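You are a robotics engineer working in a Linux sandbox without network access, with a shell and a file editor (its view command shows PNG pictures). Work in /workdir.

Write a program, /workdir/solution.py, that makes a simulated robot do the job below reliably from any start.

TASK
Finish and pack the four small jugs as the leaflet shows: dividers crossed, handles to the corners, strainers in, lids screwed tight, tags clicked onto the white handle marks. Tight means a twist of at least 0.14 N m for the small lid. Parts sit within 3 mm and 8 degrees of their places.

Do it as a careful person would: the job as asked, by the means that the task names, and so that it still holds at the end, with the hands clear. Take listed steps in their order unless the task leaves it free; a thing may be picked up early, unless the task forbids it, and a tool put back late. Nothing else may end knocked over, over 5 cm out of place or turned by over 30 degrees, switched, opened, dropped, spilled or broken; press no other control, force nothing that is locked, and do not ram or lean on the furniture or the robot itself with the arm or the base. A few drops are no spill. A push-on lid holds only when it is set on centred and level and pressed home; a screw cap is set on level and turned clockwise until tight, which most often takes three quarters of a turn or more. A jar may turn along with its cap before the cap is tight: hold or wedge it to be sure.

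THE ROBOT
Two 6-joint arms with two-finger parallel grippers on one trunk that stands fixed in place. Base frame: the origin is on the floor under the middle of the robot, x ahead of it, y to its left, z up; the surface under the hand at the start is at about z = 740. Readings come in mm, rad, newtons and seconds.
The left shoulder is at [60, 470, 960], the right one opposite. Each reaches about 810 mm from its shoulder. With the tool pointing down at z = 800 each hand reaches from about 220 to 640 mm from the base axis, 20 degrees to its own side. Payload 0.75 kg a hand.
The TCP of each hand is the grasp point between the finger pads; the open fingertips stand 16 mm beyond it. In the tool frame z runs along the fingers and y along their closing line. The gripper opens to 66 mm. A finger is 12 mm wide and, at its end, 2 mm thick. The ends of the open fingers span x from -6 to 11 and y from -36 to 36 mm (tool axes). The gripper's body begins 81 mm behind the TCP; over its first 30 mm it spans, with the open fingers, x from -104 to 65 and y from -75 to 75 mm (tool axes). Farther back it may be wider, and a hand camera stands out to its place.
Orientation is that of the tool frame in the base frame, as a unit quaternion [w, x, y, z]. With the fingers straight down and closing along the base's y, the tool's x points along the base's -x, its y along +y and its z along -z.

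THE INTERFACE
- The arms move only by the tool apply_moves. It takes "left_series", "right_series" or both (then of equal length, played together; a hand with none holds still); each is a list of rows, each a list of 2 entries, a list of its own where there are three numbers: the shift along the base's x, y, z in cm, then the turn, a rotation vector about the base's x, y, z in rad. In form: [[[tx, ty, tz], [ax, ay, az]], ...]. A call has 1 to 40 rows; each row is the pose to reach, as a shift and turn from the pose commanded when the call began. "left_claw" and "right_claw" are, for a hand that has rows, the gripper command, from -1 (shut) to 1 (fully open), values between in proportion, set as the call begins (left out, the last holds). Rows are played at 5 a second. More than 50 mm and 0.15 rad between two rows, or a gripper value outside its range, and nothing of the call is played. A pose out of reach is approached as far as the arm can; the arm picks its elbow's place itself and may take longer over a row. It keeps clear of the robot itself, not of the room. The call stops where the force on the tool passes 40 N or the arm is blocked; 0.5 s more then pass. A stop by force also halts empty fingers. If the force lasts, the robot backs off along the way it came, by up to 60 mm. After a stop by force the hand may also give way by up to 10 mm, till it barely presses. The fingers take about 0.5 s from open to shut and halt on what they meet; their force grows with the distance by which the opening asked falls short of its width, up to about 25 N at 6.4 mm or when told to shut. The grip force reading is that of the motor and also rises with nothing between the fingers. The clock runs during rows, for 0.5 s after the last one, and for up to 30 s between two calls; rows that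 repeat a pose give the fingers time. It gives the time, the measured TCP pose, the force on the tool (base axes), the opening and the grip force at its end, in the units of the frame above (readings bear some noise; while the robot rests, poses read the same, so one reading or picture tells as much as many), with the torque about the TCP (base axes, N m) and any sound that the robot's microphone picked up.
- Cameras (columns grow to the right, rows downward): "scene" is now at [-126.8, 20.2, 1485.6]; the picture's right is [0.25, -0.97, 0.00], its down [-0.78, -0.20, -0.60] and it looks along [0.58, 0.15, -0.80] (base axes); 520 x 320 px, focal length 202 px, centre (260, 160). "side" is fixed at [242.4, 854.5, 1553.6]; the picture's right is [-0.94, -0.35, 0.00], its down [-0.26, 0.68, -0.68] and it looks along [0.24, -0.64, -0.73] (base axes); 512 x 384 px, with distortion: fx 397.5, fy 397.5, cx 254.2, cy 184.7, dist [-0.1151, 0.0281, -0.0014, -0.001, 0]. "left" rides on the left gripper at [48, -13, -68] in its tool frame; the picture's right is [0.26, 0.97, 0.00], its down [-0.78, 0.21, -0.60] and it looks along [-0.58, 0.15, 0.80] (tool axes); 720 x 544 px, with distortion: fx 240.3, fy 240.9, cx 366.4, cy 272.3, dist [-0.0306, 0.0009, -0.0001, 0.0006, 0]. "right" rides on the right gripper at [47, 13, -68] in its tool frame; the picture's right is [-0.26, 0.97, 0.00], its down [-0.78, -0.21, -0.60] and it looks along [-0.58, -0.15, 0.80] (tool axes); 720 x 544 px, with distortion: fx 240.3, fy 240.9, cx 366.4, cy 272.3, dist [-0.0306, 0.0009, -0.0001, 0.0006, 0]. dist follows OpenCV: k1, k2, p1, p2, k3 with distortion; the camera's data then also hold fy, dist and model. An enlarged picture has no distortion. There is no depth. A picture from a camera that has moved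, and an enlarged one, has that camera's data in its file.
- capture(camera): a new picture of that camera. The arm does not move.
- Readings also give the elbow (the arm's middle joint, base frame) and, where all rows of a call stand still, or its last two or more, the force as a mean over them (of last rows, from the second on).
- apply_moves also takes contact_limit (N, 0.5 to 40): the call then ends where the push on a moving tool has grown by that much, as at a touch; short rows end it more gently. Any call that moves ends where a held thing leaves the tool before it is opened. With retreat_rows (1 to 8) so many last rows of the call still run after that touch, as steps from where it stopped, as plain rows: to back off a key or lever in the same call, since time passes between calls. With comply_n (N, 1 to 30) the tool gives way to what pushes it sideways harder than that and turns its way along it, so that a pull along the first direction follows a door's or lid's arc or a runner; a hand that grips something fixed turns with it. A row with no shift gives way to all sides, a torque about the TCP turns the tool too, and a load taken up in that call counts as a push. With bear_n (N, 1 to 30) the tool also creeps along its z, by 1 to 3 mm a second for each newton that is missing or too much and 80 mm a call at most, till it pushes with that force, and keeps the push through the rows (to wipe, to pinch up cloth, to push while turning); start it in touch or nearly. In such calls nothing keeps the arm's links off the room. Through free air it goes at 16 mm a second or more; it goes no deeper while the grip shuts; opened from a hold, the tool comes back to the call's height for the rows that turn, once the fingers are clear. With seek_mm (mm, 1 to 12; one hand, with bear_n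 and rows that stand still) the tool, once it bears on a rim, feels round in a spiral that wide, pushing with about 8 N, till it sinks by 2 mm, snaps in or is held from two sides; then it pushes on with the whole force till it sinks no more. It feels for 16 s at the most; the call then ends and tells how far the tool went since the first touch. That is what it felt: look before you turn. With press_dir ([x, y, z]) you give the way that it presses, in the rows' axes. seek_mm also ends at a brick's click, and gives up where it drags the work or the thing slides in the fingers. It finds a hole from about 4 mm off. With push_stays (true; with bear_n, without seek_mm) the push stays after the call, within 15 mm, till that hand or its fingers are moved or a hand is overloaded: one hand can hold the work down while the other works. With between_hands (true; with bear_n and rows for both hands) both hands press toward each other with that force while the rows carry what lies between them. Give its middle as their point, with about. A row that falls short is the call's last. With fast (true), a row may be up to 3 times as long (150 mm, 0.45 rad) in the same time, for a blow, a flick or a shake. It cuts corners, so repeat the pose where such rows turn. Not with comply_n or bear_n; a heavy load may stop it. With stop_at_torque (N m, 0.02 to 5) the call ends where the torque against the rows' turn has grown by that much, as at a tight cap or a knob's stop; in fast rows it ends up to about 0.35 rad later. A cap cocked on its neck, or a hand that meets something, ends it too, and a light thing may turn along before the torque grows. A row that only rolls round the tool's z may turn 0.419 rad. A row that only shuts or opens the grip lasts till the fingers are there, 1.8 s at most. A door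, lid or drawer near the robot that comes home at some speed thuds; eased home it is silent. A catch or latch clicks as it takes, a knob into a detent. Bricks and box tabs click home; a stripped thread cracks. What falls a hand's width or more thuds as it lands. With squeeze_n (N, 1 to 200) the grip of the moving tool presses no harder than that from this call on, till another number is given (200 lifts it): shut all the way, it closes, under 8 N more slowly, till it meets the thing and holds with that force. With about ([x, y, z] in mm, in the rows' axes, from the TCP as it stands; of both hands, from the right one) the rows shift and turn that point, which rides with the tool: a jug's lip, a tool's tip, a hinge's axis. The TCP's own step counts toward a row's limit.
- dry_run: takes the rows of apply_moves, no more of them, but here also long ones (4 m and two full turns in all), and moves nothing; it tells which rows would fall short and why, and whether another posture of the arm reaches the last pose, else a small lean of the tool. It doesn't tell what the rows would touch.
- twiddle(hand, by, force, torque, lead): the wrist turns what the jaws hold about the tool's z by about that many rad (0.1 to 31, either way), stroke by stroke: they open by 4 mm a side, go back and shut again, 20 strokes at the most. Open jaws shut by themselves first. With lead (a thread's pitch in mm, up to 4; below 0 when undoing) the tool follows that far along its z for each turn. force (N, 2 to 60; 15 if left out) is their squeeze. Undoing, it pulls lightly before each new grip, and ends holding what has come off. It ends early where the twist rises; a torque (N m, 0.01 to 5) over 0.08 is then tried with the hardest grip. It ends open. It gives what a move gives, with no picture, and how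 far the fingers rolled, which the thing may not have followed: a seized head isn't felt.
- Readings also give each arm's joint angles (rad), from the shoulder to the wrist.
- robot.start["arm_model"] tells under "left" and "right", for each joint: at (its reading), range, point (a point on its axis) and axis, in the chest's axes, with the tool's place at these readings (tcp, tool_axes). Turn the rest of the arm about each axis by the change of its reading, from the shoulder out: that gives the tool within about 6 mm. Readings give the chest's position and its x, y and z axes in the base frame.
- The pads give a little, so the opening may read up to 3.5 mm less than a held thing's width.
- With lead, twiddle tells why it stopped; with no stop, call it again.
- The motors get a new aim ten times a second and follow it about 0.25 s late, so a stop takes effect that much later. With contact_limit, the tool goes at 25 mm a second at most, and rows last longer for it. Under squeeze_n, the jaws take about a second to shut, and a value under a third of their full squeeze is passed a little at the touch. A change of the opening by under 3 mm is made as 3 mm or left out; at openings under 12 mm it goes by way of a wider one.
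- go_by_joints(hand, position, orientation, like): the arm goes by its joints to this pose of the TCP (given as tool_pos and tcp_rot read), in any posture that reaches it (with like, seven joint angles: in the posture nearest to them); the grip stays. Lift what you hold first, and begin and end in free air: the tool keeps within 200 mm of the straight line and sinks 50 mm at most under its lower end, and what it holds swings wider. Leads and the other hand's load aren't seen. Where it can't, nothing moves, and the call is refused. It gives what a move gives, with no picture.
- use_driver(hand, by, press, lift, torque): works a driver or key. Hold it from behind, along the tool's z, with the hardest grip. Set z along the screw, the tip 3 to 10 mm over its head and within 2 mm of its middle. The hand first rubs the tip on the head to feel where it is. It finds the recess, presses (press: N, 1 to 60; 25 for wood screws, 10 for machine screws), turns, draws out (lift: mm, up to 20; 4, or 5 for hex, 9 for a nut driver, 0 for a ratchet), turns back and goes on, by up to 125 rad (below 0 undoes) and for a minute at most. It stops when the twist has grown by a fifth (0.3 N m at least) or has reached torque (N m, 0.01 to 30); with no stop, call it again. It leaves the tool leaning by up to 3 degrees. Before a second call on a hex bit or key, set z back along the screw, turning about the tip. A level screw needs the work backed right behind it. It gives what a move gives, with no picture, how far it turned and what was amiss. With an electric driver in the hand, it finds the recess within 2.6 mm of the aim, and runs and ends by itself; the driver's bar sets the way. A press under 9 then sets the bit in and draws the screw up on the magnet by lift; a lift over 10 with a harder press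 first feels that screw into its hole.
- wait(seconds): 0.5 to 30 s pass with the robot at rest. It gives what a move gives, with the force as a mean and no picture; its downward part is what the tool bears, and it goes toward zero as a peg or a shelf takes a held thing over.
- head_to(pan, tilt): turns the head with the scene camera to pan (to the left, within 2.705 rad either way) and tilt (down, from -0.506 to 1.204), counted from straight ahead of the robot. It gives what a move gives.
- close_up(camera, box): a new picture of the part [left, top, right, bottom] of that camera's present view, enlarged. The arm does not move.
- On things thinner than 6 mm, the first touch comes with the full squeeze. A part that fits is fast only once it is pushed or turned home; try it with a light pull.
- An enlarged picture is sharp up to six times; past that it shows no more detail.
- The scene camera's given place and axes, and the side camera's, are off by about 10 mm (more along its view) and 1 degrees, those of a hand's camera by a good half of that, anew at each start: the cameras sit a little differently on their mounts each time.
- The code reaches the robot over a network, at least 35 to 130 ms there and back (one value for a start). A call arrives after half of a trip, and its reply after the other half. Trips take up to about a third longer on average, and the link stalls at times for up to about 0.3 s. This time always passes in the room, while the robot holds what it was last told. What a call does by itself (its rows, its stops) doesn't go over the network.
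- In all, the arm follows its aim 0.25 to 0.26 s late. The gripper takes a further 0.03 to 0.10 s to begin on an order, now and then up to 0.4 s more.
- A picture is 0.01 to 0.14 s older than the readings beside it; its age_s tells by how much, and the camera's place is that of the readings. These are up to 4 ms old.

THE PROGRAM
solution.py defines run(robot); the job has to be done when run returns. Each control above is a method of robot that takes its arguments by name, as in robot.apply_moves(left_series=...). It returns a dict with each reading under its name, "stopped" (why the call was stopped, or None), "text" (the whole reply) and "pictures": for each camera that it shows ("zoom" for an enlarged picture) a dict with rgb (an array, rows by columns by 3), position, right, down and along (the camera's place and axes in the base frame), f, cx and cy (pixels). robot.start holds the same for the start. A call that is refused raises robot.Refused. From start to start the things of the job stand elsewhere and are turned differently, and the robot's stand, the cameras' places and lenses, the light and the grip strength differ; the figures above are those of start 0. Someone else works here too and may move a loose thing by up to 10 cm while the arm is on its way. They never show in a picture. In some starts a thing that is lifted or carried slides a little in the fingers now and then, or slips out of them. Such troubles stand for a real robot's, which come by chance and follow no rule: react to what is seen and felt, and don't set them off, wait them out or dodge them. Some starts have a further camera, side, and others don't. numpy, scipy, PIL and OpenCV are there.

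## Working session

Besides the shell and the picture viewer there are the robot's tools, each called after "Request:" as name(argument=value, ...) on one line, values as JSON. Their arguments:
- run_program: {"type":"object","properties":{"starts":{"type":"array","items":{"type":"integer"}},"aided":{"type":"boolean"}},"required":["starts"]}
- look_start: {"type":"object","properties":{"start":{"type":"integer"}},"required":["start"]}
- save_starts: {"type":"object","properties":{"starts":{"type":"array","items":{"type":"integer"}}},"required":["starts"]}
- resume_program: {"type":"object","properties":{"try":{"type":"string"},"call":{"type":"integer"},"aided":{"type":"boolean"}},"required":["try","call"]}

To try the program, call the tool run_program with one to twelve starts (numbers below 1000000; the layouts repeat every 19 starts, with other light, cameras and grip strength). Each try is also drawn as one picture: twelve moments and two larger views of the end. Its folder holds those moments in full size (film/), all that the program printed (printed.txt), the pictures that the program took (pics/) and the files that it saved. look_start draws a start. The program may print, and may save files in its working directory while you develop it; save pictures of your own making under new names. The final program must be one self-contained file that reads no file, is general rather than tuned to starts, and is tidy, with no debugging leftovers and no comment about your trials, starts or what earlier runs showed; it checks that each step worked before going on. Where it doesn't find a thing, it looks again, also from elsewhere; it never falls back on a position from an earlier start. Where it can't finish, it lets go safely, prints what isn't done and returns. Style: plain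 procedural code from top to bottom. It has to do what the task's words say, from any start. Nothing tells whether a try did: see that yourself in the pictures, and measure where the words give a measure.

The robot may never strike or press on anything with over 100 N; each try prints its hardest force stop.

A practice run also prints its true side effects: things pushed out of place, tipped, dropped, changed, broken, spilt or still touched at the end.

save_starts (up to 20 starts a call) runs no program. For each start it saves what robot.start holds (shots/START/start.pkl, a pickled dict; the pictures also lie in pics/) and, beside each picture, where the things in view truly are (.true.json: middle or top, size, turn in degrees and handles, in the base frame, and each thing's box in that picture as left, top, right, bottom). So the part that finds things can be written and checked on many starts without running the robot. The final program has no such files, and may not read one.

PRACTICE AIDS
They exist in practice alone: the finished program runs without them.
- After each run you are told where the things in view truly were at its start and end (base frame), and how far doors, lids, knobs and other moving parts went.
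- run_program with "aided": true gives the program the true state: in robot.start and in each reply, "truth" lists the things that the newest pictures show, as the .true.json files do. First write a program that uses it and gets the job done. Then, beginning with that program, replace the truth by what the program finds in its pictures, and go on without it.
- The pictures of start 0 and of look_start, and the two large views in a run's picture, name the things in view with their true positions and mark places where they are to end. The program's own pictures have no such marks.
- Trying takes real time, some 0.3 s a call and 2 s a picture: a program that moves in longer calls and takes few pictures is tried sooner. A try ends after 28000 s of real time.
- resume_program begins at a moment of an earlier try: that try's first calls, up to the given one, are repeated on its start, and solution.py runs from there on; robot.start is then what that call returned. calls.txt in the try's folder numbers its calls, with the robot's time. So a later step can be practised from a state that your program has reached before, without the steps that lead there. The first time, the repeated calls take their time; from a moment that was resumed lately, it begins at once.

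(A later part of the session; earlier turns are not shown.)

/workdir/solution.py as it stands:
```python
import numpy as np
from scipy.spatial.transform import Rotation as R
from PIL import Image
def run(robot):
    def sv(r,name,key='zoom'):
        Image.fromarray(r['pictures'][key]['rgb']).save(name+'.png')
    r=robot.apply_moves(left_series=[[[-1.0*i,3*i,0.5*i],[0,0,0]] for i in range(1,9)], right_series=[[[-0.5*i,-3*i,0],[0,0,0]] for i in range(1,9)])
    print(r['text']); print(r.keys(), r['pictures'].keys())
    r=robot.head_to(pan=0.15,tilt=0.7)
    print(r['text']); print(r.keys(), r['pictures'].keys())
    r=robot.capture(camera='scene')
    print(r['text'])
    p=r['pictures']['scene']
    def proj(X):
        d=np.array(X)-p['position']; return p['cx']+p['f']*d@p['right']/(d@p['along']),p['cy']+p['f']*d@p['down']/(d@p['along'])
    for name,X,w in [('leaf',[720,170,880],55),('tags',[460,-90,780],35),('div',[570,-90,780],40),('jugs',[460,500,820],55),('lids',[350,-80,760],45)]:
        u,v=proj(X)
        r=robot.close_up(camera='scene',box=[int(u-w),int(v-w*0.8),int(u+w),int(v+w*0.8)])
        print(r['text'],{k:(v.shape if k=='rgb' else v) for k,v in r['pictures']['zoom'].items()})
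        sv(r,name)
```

Request:
run_program(starts=[0])

```text
start 0: the program ran to its end; ended at 4 s after 8 calls; force stops 0; side effects: none; picture: runs/002_start0/film.png
truly, at the start (base frame, mm): display carton middle [489.0, 194.0, 790.0], turned -90.0 degrees; card divider middle [535.0, -90.0, 785.0], turned -90.0 degrees; card divider middle [618.0, -72.0, 785.0], turned -99.0 degrees; small jug middle [383.0, 412.0, 826.0], turned -2.0 degrees; tea strainer middle [404.0, 26.0, 767.0], turned -86.0 degrees; small jug middle [353.0, 533.0, 826.0], turned -5.0 degrees; tea strainer middle [407.0, -57.0, 767.0], turned -103.0 degrees; small jug middle [566.0, 418.0, 826.0], turned 19.0 degrees; tea strainer middle [412.0, -131.0, 767.0], turned -92.0 degrees; small jug middle [632.0, 583.0, 826.0], turned -9.0 degrees; tea strainer middle [515.0, -258.0, 767.0], turned -88.0 degrees; small lid middle [311.0, 36.0, 756.0], turned 38.0 degrees; clip tag middle [460.0, -14.0, 780.0], turned -90.0 degrees; small lid middle [311.0, -52.0, 756.0], turned 32.0 degrees; clip tag middle [460.0, -68.0, 780.0], turned -90.0 degrees; small lid middle [312.0, -141.0, 756.0], turned 43.0 degrees
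truly, at the end (base frame, mm): display carton middle [489.0, 194.0, 790.0], turned -90.0 degrees; card divider middle [535.0, -90.0, 785.0], turned -90.0 degrees; card divider middle [618.0, -72.0, 785.0], turned -99.0 degrees; small jug middle [383.0, 412.0, 826.0], turned -2.0 degrees; tea strainer middle [404.0, 26.0, 767.0], turned -86.0 degrees; small jug middle [353.0, 533.0, 826.0], turned -5.0 degrees; tea strainer middle [407.0, -57.0, 767.0], turned -103.0 degrees; small jug middle [566.0, 418.0, 826.0], turned 19.0 degrees; tea strainer middle [412.0, -131.0, 767.0], turned -92.0 degrees; small jug middle [632.0, 583.0, 826.0], turned -9.0 degrees; tea strainer middle [515.0, -258.0, 767.0], turned -88.0 degrees; small lid middle [311.0, 36.0, 756.0], turned 38.0 degrees; clip tag middle [460.0, -14.0, 780.0], turned -90.0 degrees; small lid middle [311.0, -52.0, 756.0], turned 32.0 degrees; clip tag middle [460.0, -68.0, 780.0], turned -90.0 degrees; small lid middle [312.0, -141.0, 756.0], turned 43.0 degrees
8, 0.03]
left_finger_gap: 66.0
left_gripper_force: 0.0
left_joint angles: [0.33, -0.585, 0.0, 1.95, 0.002, 1.778, 0.326]
left_elbow: [-49.8, 506.9, 1243.1]
right_tool_pos: [225.4, -342.6, 1071.5]
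right_tcp_rot: [-0.002, -0.004, 1.0, 0.0]
right_ft_force: [3.8, 3.3, 2.4]
right_moment: [0.11, -0.06, 0.0]
right_finger_gap: 66.0
right_gripper_force: 0.0
right_joint angles: [0.654, -0.494, 0.0, 2.002, 0.002, 1.637, 0.646]
right_elbow: [-11.1, -525.0, 1252.0]
chest position: [-0.1, 0.2, 959.9]
chest axes: [[1.0, 0.0, 0.0], [0.0, 1.0, 0.0], [0.0, 0.0, 1.0]]
head pan, tilt: [0.152, 0.7]
dict_keys(['stopped', 'text', 't', 'left_tool_pos', 'left_tcp_rot', 'left_ft_force', 'left_moment', 'left_finger_gap', 'left_gripper_force', 'left_joint angles', 'left_elbow', 'right_tool_pos', 'right_tcp_rot', 'right_ft_force', 'right_moment', 'right_finger_gap', 'right_gripper_force', 'right_joint angles', 'right_elbow', 'chest position', 'chest axes', 'head pan, tilt', 'pictures']) dict_keys([])
taken
3.64 times; it has an f, cx and cy of its own {'position': array([-111.6,   14.5, 1506.5]), 'right': array([ 0.1508, -0.9886,  0.    ]), 'down': array([-0.6363, -0.097 , -0.7653]), 'along': array([ 0.7565,  0.1154, -0.6437]), 'f': 734.0, 'cx': 281.8, 'cy': 207.3, 'age_s': 0.024, 'rgb': (320, 520, 3)}
5.72 times; it has an f, cx and cy of its own {'position': array([-111.6,   14.5, 1506.5]), 'right': array([ 0.1507, -0.9886,  0.    ]), 'down': array([-0.6363, -0.097 , -0.7653]), 'along': array([ 0.7566,  0.1154, -0.6437]), 'f': 1153.4, 'cx': 14.3, 'cy': -97.1, 'age_s': 0.047, 'rgb': (320, 520, 3)}
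5.00 times; it has an f, cx and cy of its own {'position': array([-111.6,   14.5, 1506.5]), 'right': array([ 0.1507, -0.9886,  0.    ]), 'down': array([-0.6363, -0.097 , -0.7653]), 'along': array([ 0.7566,  0.1154, -0.6437]), 'f': 1009.2, 'cx': 50.0, 'cy': 25.0, 'age_s': 0.05, 'rgb': (320, 520, 3)}
3.64 times; it has an f, cx and cy of its own {'position': array([-111.6,   14.5, 1506.5]), 'right': array([ 0.1507, -0.9886,  0.    ]), 'down': array([-0.6363, -0.097 , -0.7653]), 'along': array([ 0.7566,  0.1154, -0.6437]), 'f': 734.0, 'cx': 572.7, 'cy': 72.7, 'age_s': 0.033, 'rgb': (320, 520, 3)}
4.45 times; it has an f, cx and cy of its own {'position': array([-111.6,   14.5, 1506.5]), 'right': array([ 0.1507, -0.9886,  0.    ]), 'down': array([-0.6363, -0.097 , -0.7653]), 'along': array([ 0.7566,  0.1154, -0.6437]), 'f': 897.1, 'cx': 82.2, 'cy': -151.1, 'age_s': 0.047, 'rgb': (320, 520, 3)}
```

```bash
cd /workdir; ls -R runs/002_start0 | head -50; cat runs/002_start0/calls.txt; head -24 runs/002_start0/printed.txt
```

```text
runs/002_start0:
calls.txt
div.png
film
film.png
jugs.png
leaf.png
lids.png
pics
printed.txt
solution.py
tags.png

runs/002_start0/film:
00_0s.png
01_0s.png
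02_0s.png
03_3s.png
04_3s.png
05_3s.png
06_3s.png
07_3s.png
08_3s.png
09_4s.png
10_4s.png
11_4s.png

runs/002_start0/pics:
000_left.json
000_left.png
000_right.json
000_right.png
000_scene.json
000_scene.png
000_side.json
000_side.png
003_scene.json
003_scene.png
004_zoom.json
004_zoom.png
005_zoom.json
005_zoom.png
006_zoom.json
006_zoom.png
007_zoom.json
007_zoom.png
008_zoom.json
008_zoom.png
1 2.2 s apply_moves
2 3.4 s head_to
3 3.4 s capture
4 3.5 s close_up
5 3.6 s close_up
6 3.8 s close_up
7 4.0 s close_up
8 4.2 s close_up
t: 2.2
left_tool_pos: [228.6, 412.3, 1104.5]
left_tcp_rot: [0.0, 0.001, 1.0, 0.0]
left_ft_force: [3.7, -1.2, 3.1]
left_moment: [-0.07, -0.16, 0.04]
left_finger_gap: 66.0
left_gripper_force: 0.1
left_joint angles: [0.33, -0.583, 0.0, 1.948, 0.002, 1.777, 0.328]
left_elbow: [-48.9, 506.9, 1243.0]
right_tool_pos: [226.1, -341.8, 1071.7]
right_tcp_rot: [-0.001, -0.003, 1.0, 0.0]
right_ft_force: [3.9, 3.9, 1.7]
right_moment: [0.16, -0.09, 0.03]
right_finger_gap: 66.0
right_gripper_force: 0.0
right_joint angles: [0.656, -0.492, 0.0, 2.0, 0.002, 1.635, 0.648]
right_elbow: [-11.0, -524.0, 1253.1]
left joints allow a turn about the tool's z of: [3.316, -2.618]
right joints allow a turn about the tool's z of: [2.269, -3.665]
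chest position: [-0.1, 0.2, 959.9]
chest axes: [[1.0, 0.0, 0.0], [0.0, 1.0, 0.0], [0.0, 0.0, 1.0]]
head pan, tilt: [0.248, 0.932]
dict_keys(['stopped', 'text', 't', 'left_tool_pos', 'left_tcp_rot', 'left_ft_force', 'left_moment', 'left_finger_gap', 'left_gripper_force', 'left_joint angles', 'left_elbow', 'right_tool_pos', 'right_tcp_rot', 'right_ft_force', 'right_moment', 'right_finger_gap', 'right_gripper_force', 'right_joint angles', 'right_elbow', "left joints allow a turn about the tool's z of", "right joints allow a turn about the tool's z of", 'chest position', 'chest axes', 'head pan, tilt', 'pictures']) dict_keys([])
t: 3.4
```

View /workdir/runs/002_start0/leaf.png

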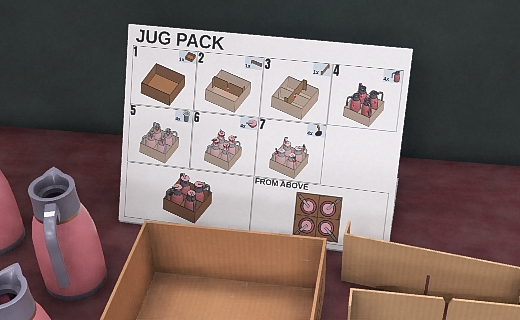

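```bash
cd /workdir; cat > mont.py <<'E'
import sys
from PIL import Image
# usage: mont.py out cols scale files...
out=sys.argv[1]; cols=int(sys.argv[2]); sc=float(sys.argv[3]); fs=sys.argv[4:]
ims=[Image.open(f).convert('RGB') for f in fs]
ims=[i.resize((int(i.width*sc),int(i.height*sc)),Image.LANCZOS) for i in ims]
W=max(i.width for i in ims);H=max(i.height for i in ims)
M=Image.new('RGB',(W*cols,H*((len(ims)+cols-1)//cols)))
for k,i in enumerate(ims): M.paste(i,((k%cols)*W,(k//cols)*H))
M.save(out)
E
cd runs/002_start0; python3 ../../mont.py /tmp/m.png 2 1.3 tags.png div.png jugs.png lids.png
```

```text
(no output)
```

View /tmp/m.png

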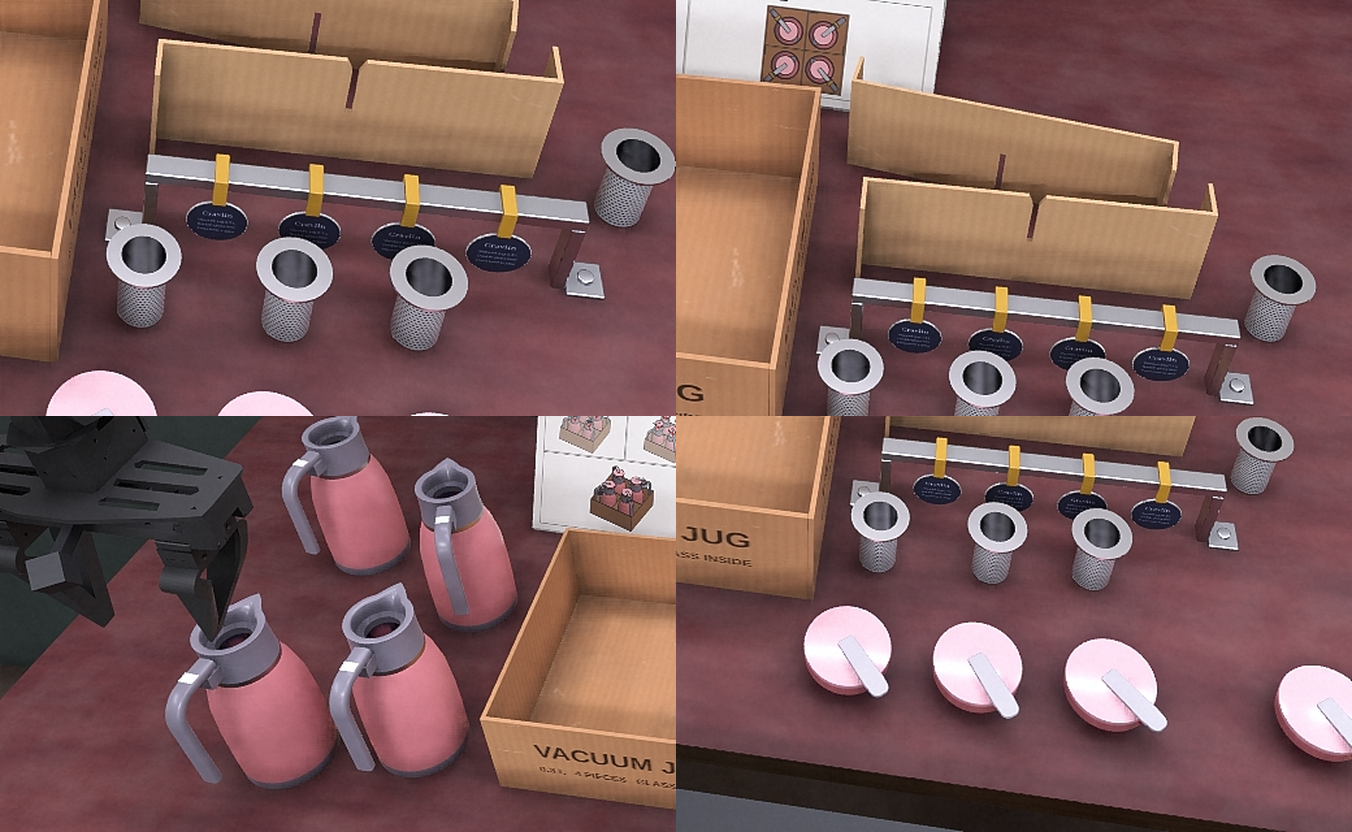

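```bash
cd /workdir; mkdir -p dev; cat > dev/lib0.py <<'E'
import numpy as np, time, pickle
from scipy.spatial.transform import Rotation as Rot
from PIL import Image
S={}
DOWN=np.diag([-1.,1.,-1.])
SH={'left':np.array([60.,470,960]),'right':np.array([60.,-470,960])}
def rv(v): return Rot.from_rotvec(v).as_matrix()
def lg(M): return Rot.from_matrix(M).as_rotvec()
def Rz(d): return rv([0,0,np.radians(d)])
def pose(h,r=None):
    r=r or S['r']; q=r[h+'_tcp_rot']
    return np.array(r[h+'_tool_pos'],float),Rot.from_quat([q[1],q[2],q[3],q[0]]).as_matrix()
def init(robot):
    S['robot']=robot; S['r']=robot.start; S['cmd']={h:pose(h) for h in('left','right')}; S['log']=[]
def ori(yaw=0,tilt=0,tdir=0):
    # tool down, turned by yaw, leaned so that the fingers point toward heading tdir
    a=np.radians(tdir)
    return rv(np.radians(tilt)*np.array([np.sin(a),-np.cos(a),0]))@Rz(yaw)@DOWN
def bearing(h,p): return np.degrees(np.arctan2(p[1]-SH[h][1],p[0]-SH[h][0]))
def go(h,p,R=None,claw=None,step=30,astep=0.12,hold=0,**kw):
    p0,R0=S['cmd'][h]; p=np.array(p,float); R=R0 if R is None else R
    d=p-p0; w=lg(R@R0.T)
    n=int(max(1,np.ceil(np.linalg.norm(d)/step),np.ceil(np.linalg.norm(w)/astep)))
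    n=min(n,40-hold)
    rows=[[list(d*k/n/10),list(w*k/n)] for k in list(range(1,n+1))+[n]*hold]
    a={h+'_series':rows}
    if claw is not None: a[h+'_claw']=claw
    r=S['robot'].apply_moves(**a,**kw); S['r']=r; S['cmd'][h]=(p,R)
    pm,Rm=pose(h)
    print(f"go {h} t={r['t']} cmd {p.round(1)} err {(pm-p).round(1)} aerr {np.degrees(lg(Rm@R.T)).round(2)} F {r[h+'_ft_force']} gap {r[h+'_finger_gap']} gf {r[h+'_gripper_force']} stop {r['stopped']}")
    return r
def rec(r,key,name):
    p=dict(r['pictures'][key]); p['name']=name
    p['state']={k:v for k,v in S['r'].items() if k not in('pictures','text','arm_model')}
    p['truth']=r.get('truth')
    pickle.dump(p,open(name+'.pkl','wb')); Image.fromarray(p['rgb']).save(name+'.png')
    return p
def cap(cam,name):
    return rec(S['robot'].capture(camera=cam),cam,name)
def proj(p,X):
    d=np.array(X,float)-p['position']; x=d@p['right']/(d@p['along']); y=d@p['down']/(d@p['along'])
    if 'dist' in p:
        r2=x*x+y*y; k=1+p['dist'][0]*r2+p['dist'][1]*r2*r2; x*=k; y*=k
    return p['cx']+p['f']*x,p['cy']+p.get('fy',p['f'])*y
def zoom(cam,p,u,v,z,name):
    H,W=p['rgb'].shape[:2]; w=W/z/2; h=H/z/2
    u=np.clip(u,w,W-w); v=np.clip(v,h,H-h)
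    return rec(S['robot'].close_up(camera=cam,box=[int(u-w),int(v-h),int(u+w),int(v+h)]),'zoom',name)
def zoomat(cam,p,X,z,name):
    return zoom(cam,p,*proj(p,X),z,name)
E
cat > dev/e1.py <<'E'
def run(robot):
    init(robot); t0=time.time()
    go('left',[480,190,1000],ori(-10,30,0))
    print('real',time.time()-t0)
    p=cap('left','L_leaf')
    print('real',time.time()-t0)
    for i,(X) in enumerate([[690,260,900],[690,100,900],[680,240,790],[680,100,790]]):
        zoomat('left',p,X,4,f'L_leaf{i}')
    print('real',time.time()-t0)
    go('left',[260,412,1000],ori(0,20,0))
    p=cap('left','L_jug1')
    zoomat('left',p,[383,412,860],3,'L_jug1z')
    go('left',[390,412,1010],ori(0,-20,0))
    p=cap('left','L_jug2')
    zoomat('left',p,[383,412,900],4,'L_jug2z')
    go('right',[400,-250,900],ori(0,0,0))
    p=cap('right','R_a')
    go('right',[450,-270,850],ori(90,30,90))
    p=cap('right','R_b')
    zoomat('right',p,[460,-176,790],4,'R_bz')
    go('right',[450,-270,950],ori(40,0,90))
    go('right',[520,-130,950],ori(40,20,40))
    p=cap('right','R_c')
    print('real',time.time()-t0)
E
cat dev/lib0.py dev/e1.py > solution.py
```

```text
(no output)
```

Request:
run_program(starts=[0], aided=true)

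```text
start 0: the program ran to its end; ended at 21 s after 20 calls; force stops 0; side effects: none; picture: runs/003_start0/film.png
truly, at the start (base frame, mm): display carton middle [489.0, 194.0, 790.0], turned -90.0 degrees; card divider middle [535.0, -90.0, 785.0], turned -90.0 degrees; card divider middle [618.0, -72.0, 785.0], turned -99.0 degrees; small jug middle [383.0, 412.0, 826.0], turned -2.0 degrees; tea strainer middle [404.0, 26.0, 767.0], turned -86.0 degrees; small jug middle [353.0, 533.0, 826.0], turned -5.0 degrees; tea strainer middle [407.0, -57.0, 767.0], turned -103.0 degrees; small jug middle [566.0, 418.0, 826.0], turned 19.0 degrees; tea strainer middle [412.0, -131.0, 767.0], turned -92.0 degrees; small jug middle [632.0, 583.0, 826.0], turned -9.0 degrees; tea strainer middle [515.0, -258.0, 767.0], turned -88.0 degrees; small lid middle [311.0, 36.0, 756.0], turned 38.0 degrees; clip tag middle [460.0, -14.0, 780.0], turned -90.0 degrees; small lid middle [311.0, -52.0, 756.0], turned 32.0 degrees; clip tag middle [460.0, -68.0, 780.0], turned -90.0 degrees; small lid middle [312.0, -141.0, 756.0], turned 43.0 degrees
truly, at the end (base frame, mm): display carton middle [489.0, 194.0, 790.0], turned -90.0 degrees; card divider middle [535.0, -90.0, 785.0], turned -90.0 degrees; card divider middle [618.0, -72.0, 785.0], turned -99.0 degrees; small jug middle [383.0, 412.0, 826.0], turned -2.0 degrees; tea strainer middle [404.0, 26.0, 767.0], turned -86.0 degrees; small jug middle [353.0, 533.0, 826.0], turned -5.0 degrees; tea strainer middle [407.0, -57.0, 767.0], turned -103.0 degrees; small jug middle [566.0, 418.0, 826.0], turned 19.0 degrees; tea strainer middle [412.0, -131.0, 767.0], turned -92.0 degrees;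 small jug middle [632.0, 583.0, 826.0], turned -9.0 degrees; tea strainer middle [515.0, -258.0, 767.0], turned -88.0 degrees; small lid middle [311.0, 36.0, 756.0], turned 38.0 degrees; clip tag middle [460.0, -14.0, 780.0], turned -90.0 degrees; small lid middle [311.0, -52.0, 756.0], turned 32.0 degrees; clip tag middle [460.0, -68.0, 780.0], turned -90.0 degrees; small lid middle [312.0, -141.0, 756.0], turned 43.0 degrees
go left t=2.0 cmd [ 480.  190. 1000.] err [-0.7 -1.2  2.5] aerr [-0.79  0.3  -0.3 ] F [0.3, -0.1, 3.1] gap 66.0 gf 0.1 stop None
real 0.5265090465545654
real 2.191800594329834
real 7.669297218322754
go left t=6.8 cmd [ 260.  412. 1000.] err [-2.7 -1.7  4.1] aerr [-0.41 -0.62 -0.31] F [3.7, -1.8, 1.7] gap 66.0 gf 0.0 stop None
go left t=9.3 cmd [ 390.  412. 1010.] err [-2.5 -0.3  1.3] aerr [-0.43 -0.3   0.19] F [-7.0, 1.3, -2.0] gap 66.0 gf 0.1 stop None
go right t=12.6 cmd [ 400. -250.  900.] err [ 0.6 -0.5  6.7] aerr [ 0.57  0.   -0.11] F [2.1, 1.3, 2.4] gap 66.0 gf 0.0 stop None
go right t=16.3 cmd [ 450. -270.  850.] err [-6.2 -1.4  2.1] aerr [-0.34  1.7   0.54] F [-7.4, -1.2, 0.1] gap 66.0 gf 0.1 stop None
go right t=19.4 cmd [ 450. -270.  950.] err [-5.1 -3.2 -0.1] aerr [0.69 1.11 0.24] F [-6.2, -4.1, -2.0] gap 66.0 gf 0.0 stop None
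go right t=21.2 cmd [ 520. -130.  950.] err [-4.4 -4.8 -3. ] aerr [-0.03  1.6   0.13] F [-8.5, -5.8, -0.4] gap 66.0 gf 0.0 stop None
real 23.95850896835327
```

```bash
cd /workdir/runs/003_start0; python3 ../../mont.py /tmp/m.png 2 1 L_leaf0.png L_leaf1.png L_leaf2.png L_leaf3.png;  python3 ../../mont.py /tmp/m2.png 2 1 L_jug1.png L_jug1z.png L_jug2.png L_jug2z.png; python3 ../../mont.py /tmp/m3.png 2 1 R_a.png R_b.png R_bz.png R_c.png
```

```text
(no output)
```

View /tmp/m.png

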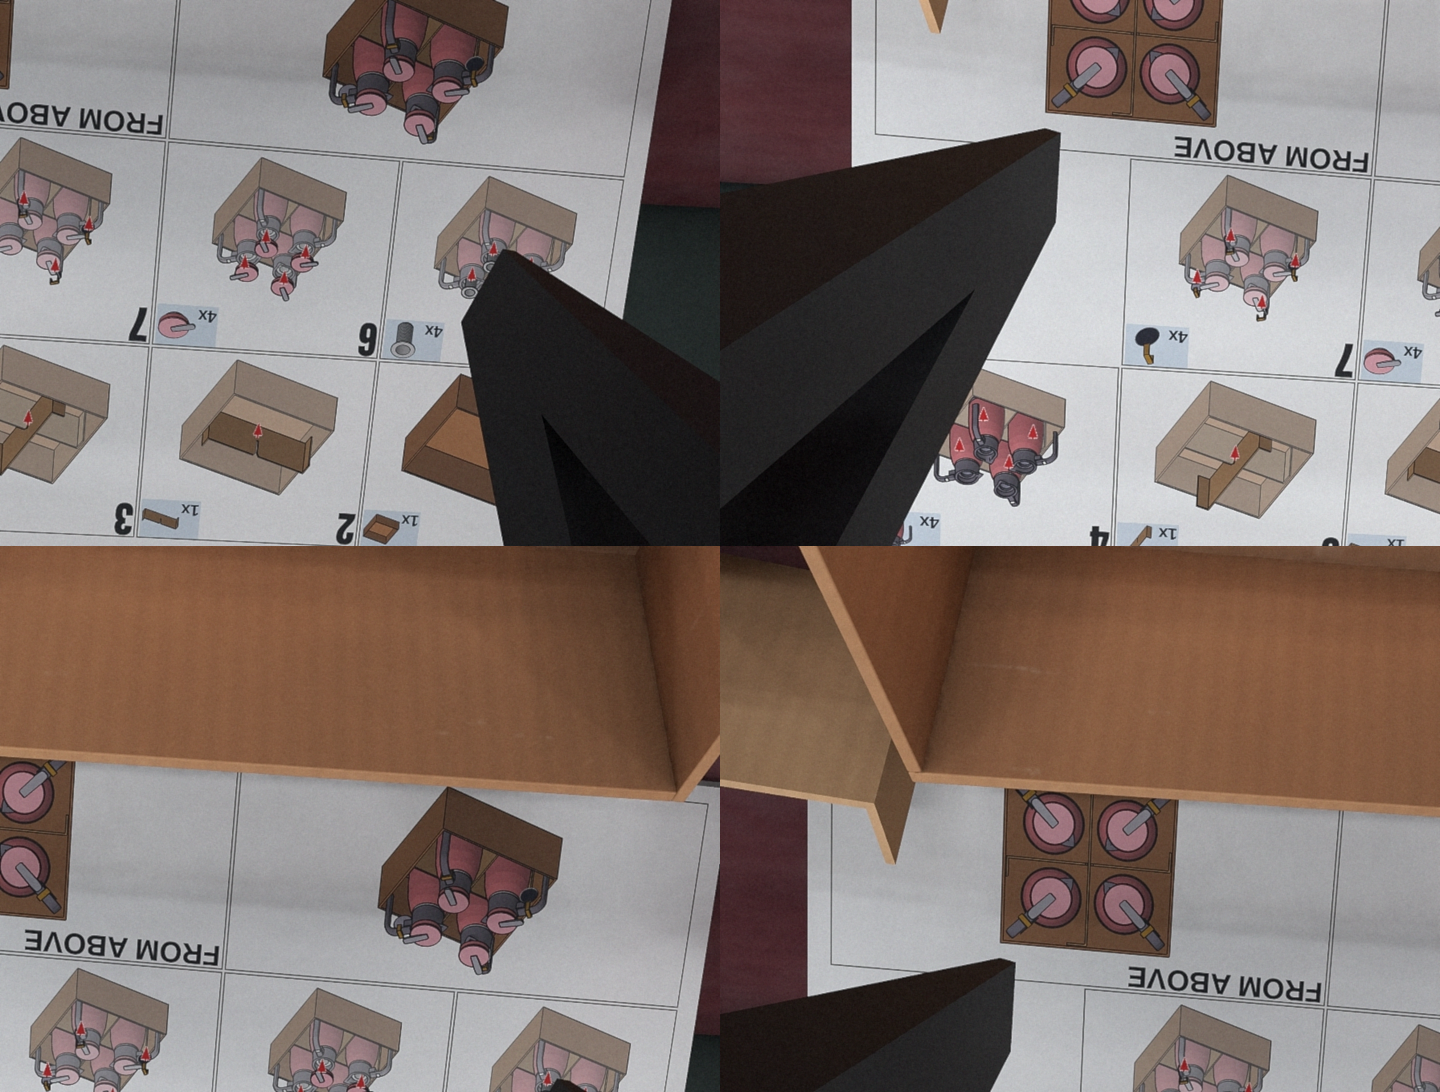

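View /tmp/m2.png

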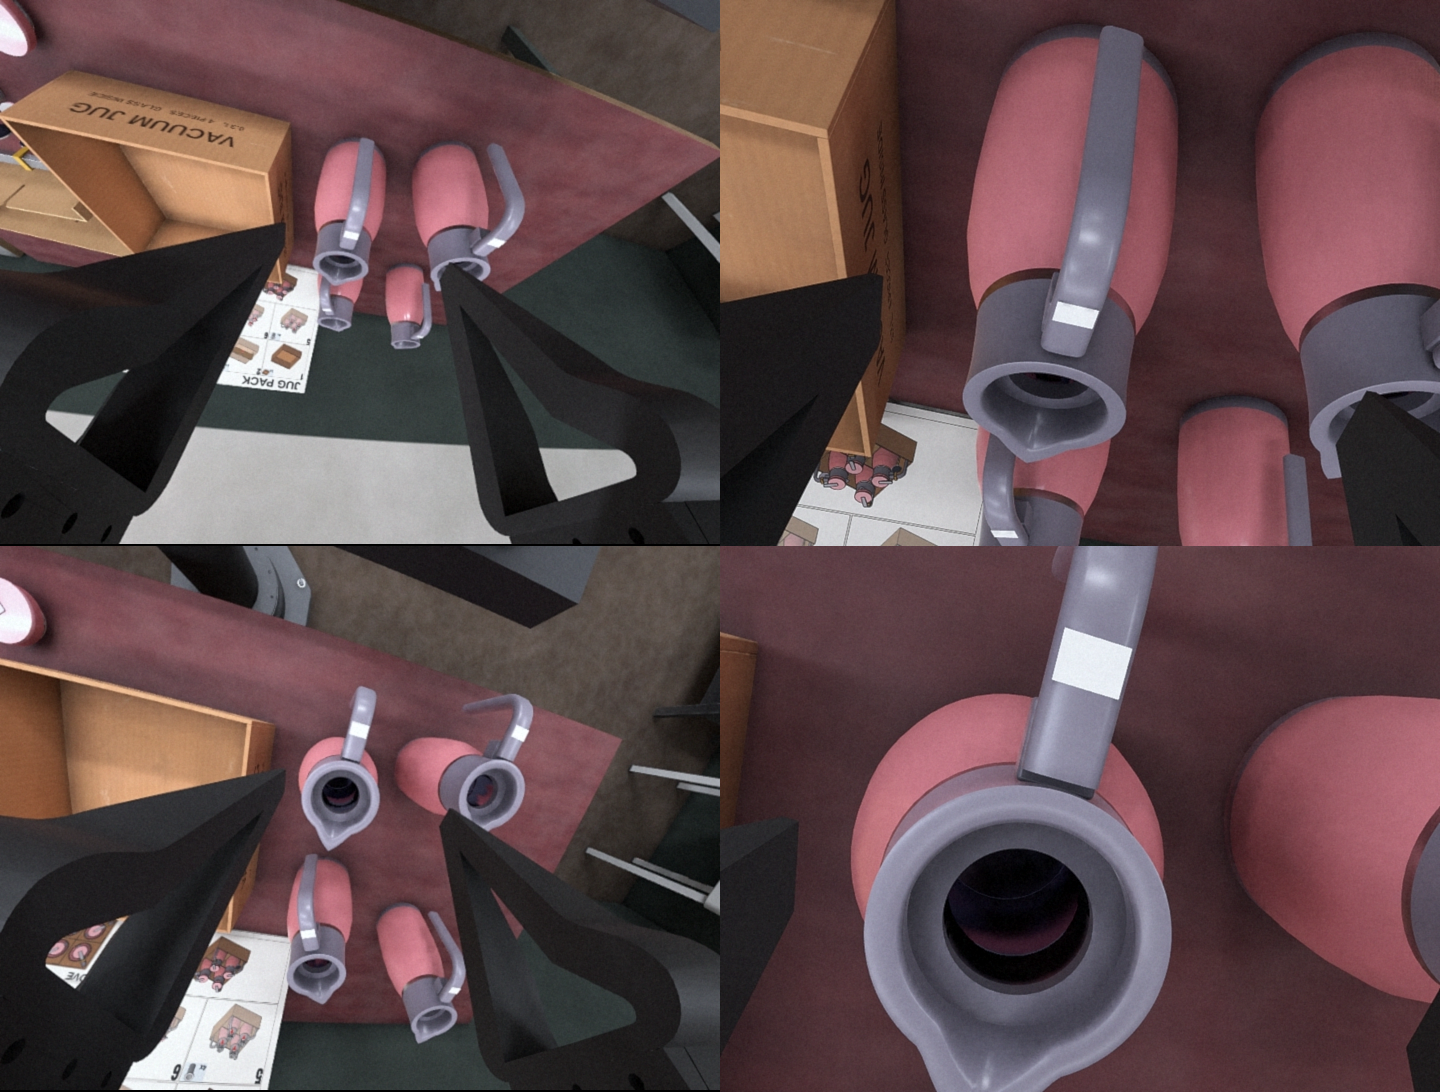

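View /tmp/m3.png

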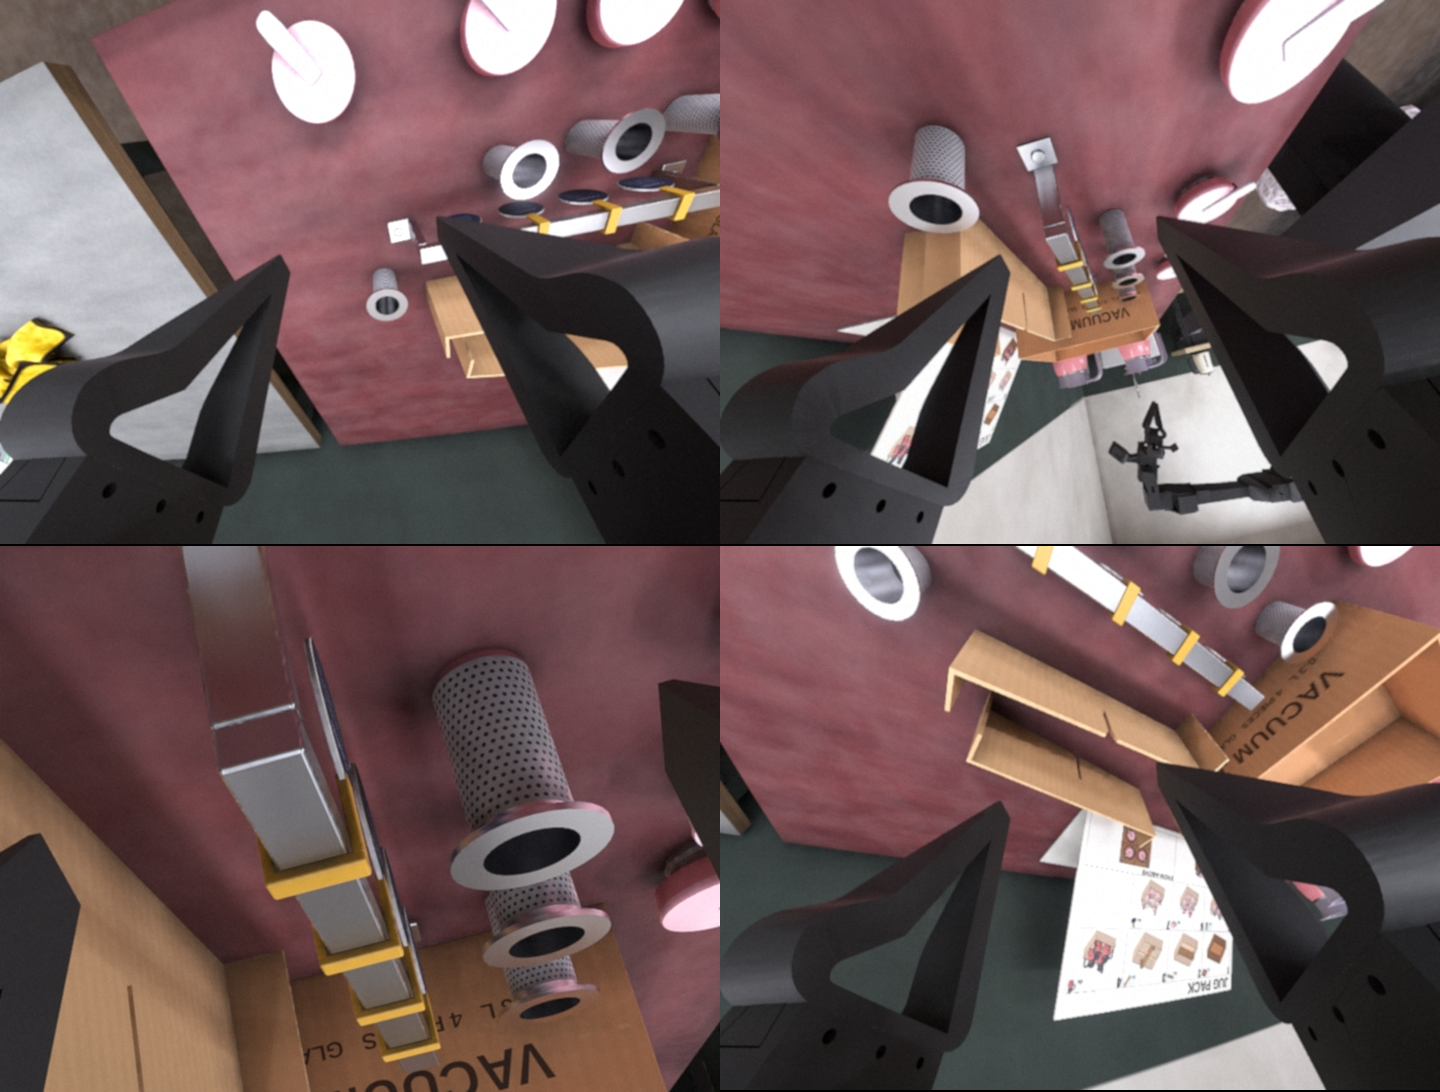

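```bash
cd /workdir; cat > dev/u.py <<'E'
import numpy as np, json, pickle, cv2
from PIL import Image
def loadj(f):
    p=json.load(open(f+'.json'))
    for k in('position','right','down','along'): p[k]=np.array(p[k])
    p['rgb']=np.array(Image.open(f+'.png').convert('RGB')); return p
def loadp(f): return pickle.load(open(f+'.pkl','rb'))
def ray(p,u,v):
    x=(u-p['cx'])/p['f']; y=(v-p['cy'])/p.get('fy',p['f'])
    if p.get('dist') is not None:
        x0,y0=x,y
        for _ in range(20):
            r2=x*x+y*y; k=1+p['dist'][0]*r2+p['dist'][1]*r2*r2; x=x0/k; y=y0/k
    d=p['along']+x*p['right']+y*p['down']; return d/np.linalg.norm(d)
def tri(obs):
    A=np.zeros((3,3));b=np.zeros(3)
    for p,u,v in obs:
        d=ray(p,u,v); M=np.eye(3)-np.outer(d,d); A+=M; b+=M@p['position']
    return np.linalg.solve(A,b)
def onz(p,u,v,z):
    d=ray(p,u,v); return p['position']+d*(z-p['position'][2])/d[2]
E
python3 -c "
import sys; sys.path.insert(0,'dev')
from u import *
a=loadj('runs/002_start0/pics/004_zoom'); b=loadj('runs/002_start0/pics/000_side')
for x,y in [((129,24),(62,128)),((413,48),(168,56)),((118,222),(134,238))]: print(tri([(a,*x),(b,*y)]))
p=loadp('runs/003_start0/L_leaf'); print(p['truth'][:2], len(p['truth']))
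"
```

```text
[ 852.93637099  387.01815365 1023.46905129]
[ 835.3476012   -24.06267818 1003.05418781]
[735.47820524 411.51513703 723.20254886]
[{'name': 'display carton', 'centre': [489.0, 194.0, 790.0], 'size': [251.0, 251.0, 100.0], 'yaw': -90.0, 'tilt': 0, 'foot_top_z': [740.0, 840.0]}, {'name': 'card divider', 'centre': [535.0, -90.0, 785.0], 'size': [240.0, 56.0, 90.0], 'yaw': -90.0, 'tilt': 0, 'foot_top_z': [740.0, 830.0]}] 16
```

```bash
cd /workdir; cat > dev/e1.py <<'E'
def run(robot):
    init(robot); t0=time.time()
    go('left',[600,150,1000],ori(-25,45,-25))
    go('left',[685,135,915],ori(-25,50,-25))
    p=cap('left','L_leaf')
    zoomat('left',p,[765,95,800],3.5,f'L_leaf0')
    go('left',[690,300,915],ori(-10,50,-10))
    p=cap('left','L_leafb')
    zoomat('left',p,[765,300,800],3.5,f'L_leaf1')
    go('left',[690,160,1000],ori(-20,60,-20))
    p=cap('left','L_leafc')
    zoomat('left',p,[800,130,895],4,f'L_leaf2')
    go('left',[500,300,1050],ori(-20,20,-20))
    # low side views
    go('right',[330,-420,900],ori(90,40,90))
    go('right',[420,-340,830],ori(90,70,90))
    p=cap('right','R_a')
    zoomat('right',p,[460,-176,790],6,'R_az')
    go('right',[340,-380,830],ori(90,70,90))
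    p=cap('right','R_b')
    zoomat('right',p,[310,-285,755],3,'R_bz')
E
cat dev/lib0.py dev/e1.py > solution.py
```

```text
(no output)
```

Request:
run_program(starts=[0], aided=true)

```text
start 0: the program ran to its end; ended at 20 s after 18 calls; force stops 0; side effects: none; picture: runs/004_start0/film.png
truly, at the start (base frame, mm): display carton middle [489.0, 194.0, 790.0], turned -90.0 degrees; card divider middle [535.0, -90.0, 785.0], turned -90.0 degrees; card divider middle [618.0, -72.0, 785.0], turned -99.0 degrees; small jug middle [383.0, 412.0, 826.0], turned -2.0 degrees; tea strainer middle [404.0, 26.0, 767.0], turned -86.0 degrees; small jug middle [353.0, 533.0, 826.0], turned -5.0 degrees; tea strainer middle [407.0, -57.0, 767.0], turned -103.0 degrees; small jug middle [566.0, 418.0, 826.0], turned 19.0 degrees; tea strainer middle [412.0, -131.0, 767.0], turned -92.0 degrees; small jug middle [632.0, 583.0, 826.0], turned -9.0 degrees; tea strainer middle [515.0, -258.0, 767.0], turned -88.0 degrees; small lid middle [311.0, 36.0, 756.0], turned 38.0 degrees; clip tag middle [460.0, -14.0, 780.0], turned -90.0 degrees; small lid middle [311.0, -52.0, 756.0], turned 32.0 degrees; clip tag middle [460.0, -68.0, 780.0], turned -90.0 degrees; small lid middle [312.0, -141.0, 756.0], turned 43.0 degrees
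truly, at the end (base frame, mm): display carton middle [489.0, 194.0, 790.0], turned -90.0 degrees; card divider middle [535.0, -90.0, 785.0], turned -90.0 degrees; card divider middle [618.0, -72.0, 785.0], turned -99.0 degrees; small jug middle [383.0, 412.0, 826.0], turned -2.0 degrees; tea strainer middle [404.0, 26.0, 767.0], turned -86.0 degrees; small jug middle [353.0, 533.0, 826.0], turned -5.0 degrees; tea strainer middle [407.0, -57.0, 767.0], turned -103.0 degrees; small jug middle [566.0, 418.0, 826.0], turned 19.0 degrees; tea strainer middle [412.0, -131.0, 767.0], turned -92.0 degrees; small jug middle [632.0, 583.0, 826.0], turned -9.0 degrees; tea strainer middle [515.0, -258.0, 767.0], turned -88.0 degrees; small lid middle [311.0, 36.0, 756.0], turned 38.0 degrees; clip tag middle [460.0, -14.0, 780.0], turned -90.0 degrees; small lid middle [311.0, -52.0, 756.0], turned 32.0 degrees; clip tag middle [460.0, -68.0, 780.0], turned -90.0 degrees; small lid middle [312.0, -141.0, 756.0], turned 43.0 degrees
go left t=2.8 cmd [ 600.  150. 1000.] err [-4.2  2.1 -8. ] aerr [ 0.15  1.14 -0.43] F [-7.4, 4.8, -0.5] gap 66.0 gf 0.1 stop None
go left t=4.4 cmd [685. 135. 915.] err [-6.4 -0.2 -6.5] aerr [-0.04  1.08 -0.37] F [-9.6, 5.0, 0.5] gap 66.0 gf 0.1 stop None
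go left t=6.9 cmd [690. 300. 915.] err [ -2.    0.9 -21. ] aerr [ 0.17  1.74 -0.63] F [11.2, -3.4, -3.4] gap 66.0 gf 0.0 stop None
go left t=9.4 cmd [ 690.  160. 1000.] err [-3.3 -0.9 -6.5] aerr [-0.18  0.64 -0.93] F [-9.8, 5.0, -0.3] gap 66.0 gf 0.1 stop None
go left t=12.5 cmd [ 500.  300. 1050.] err [ 3.1 -0.9 -4.6] aerr [-0.4   0.78 -0.2 ] F [8.9, -4.1, 1.3] gap 66.0 gf 0.0 stop None
go right t=16.0 cmd [ 330. -420.  900.] err [-4.1 -1.4  2.6] aerr [0.64 1.5  0.37] F [-5.1, 1.8, -0.5] gap 66.0 gf 0.1 stop None
go right t=17.7 cmd [ 420. -340.  830.] err [-5.6 -0.1  3.3] aerr [-0.1   1.24  0.77] F [-4.8, 0.8, 2.5] gap 66.0 gf 0.1 stop None
go right t=19.6 cmd [ 340. -380.  830.] err [0.6 1.9 1.1] aerr [0.48 1.47 0.73] F [4.5, -1.3, -6.0] gap 66.0 gf 0.1 stop None
```

```bash
cd /workdir/runs/004_start0; python3 -c "
from PIL import Image
for n in ['L_leaf0','L_leaf1','L_leaf2','R_az','R_bz','R_a']:
    Image.open(n+'.png').rotate(180).save('/tmp/'+n+'.png')
"; cd /tmp;  python3 /workdir/mont.py /tmp/m.png 2 1 L_leaf0.png L_leaf1.png L_leaf2.png R_az.png R_bz.png R_a.png
```

```text
(no output)
```

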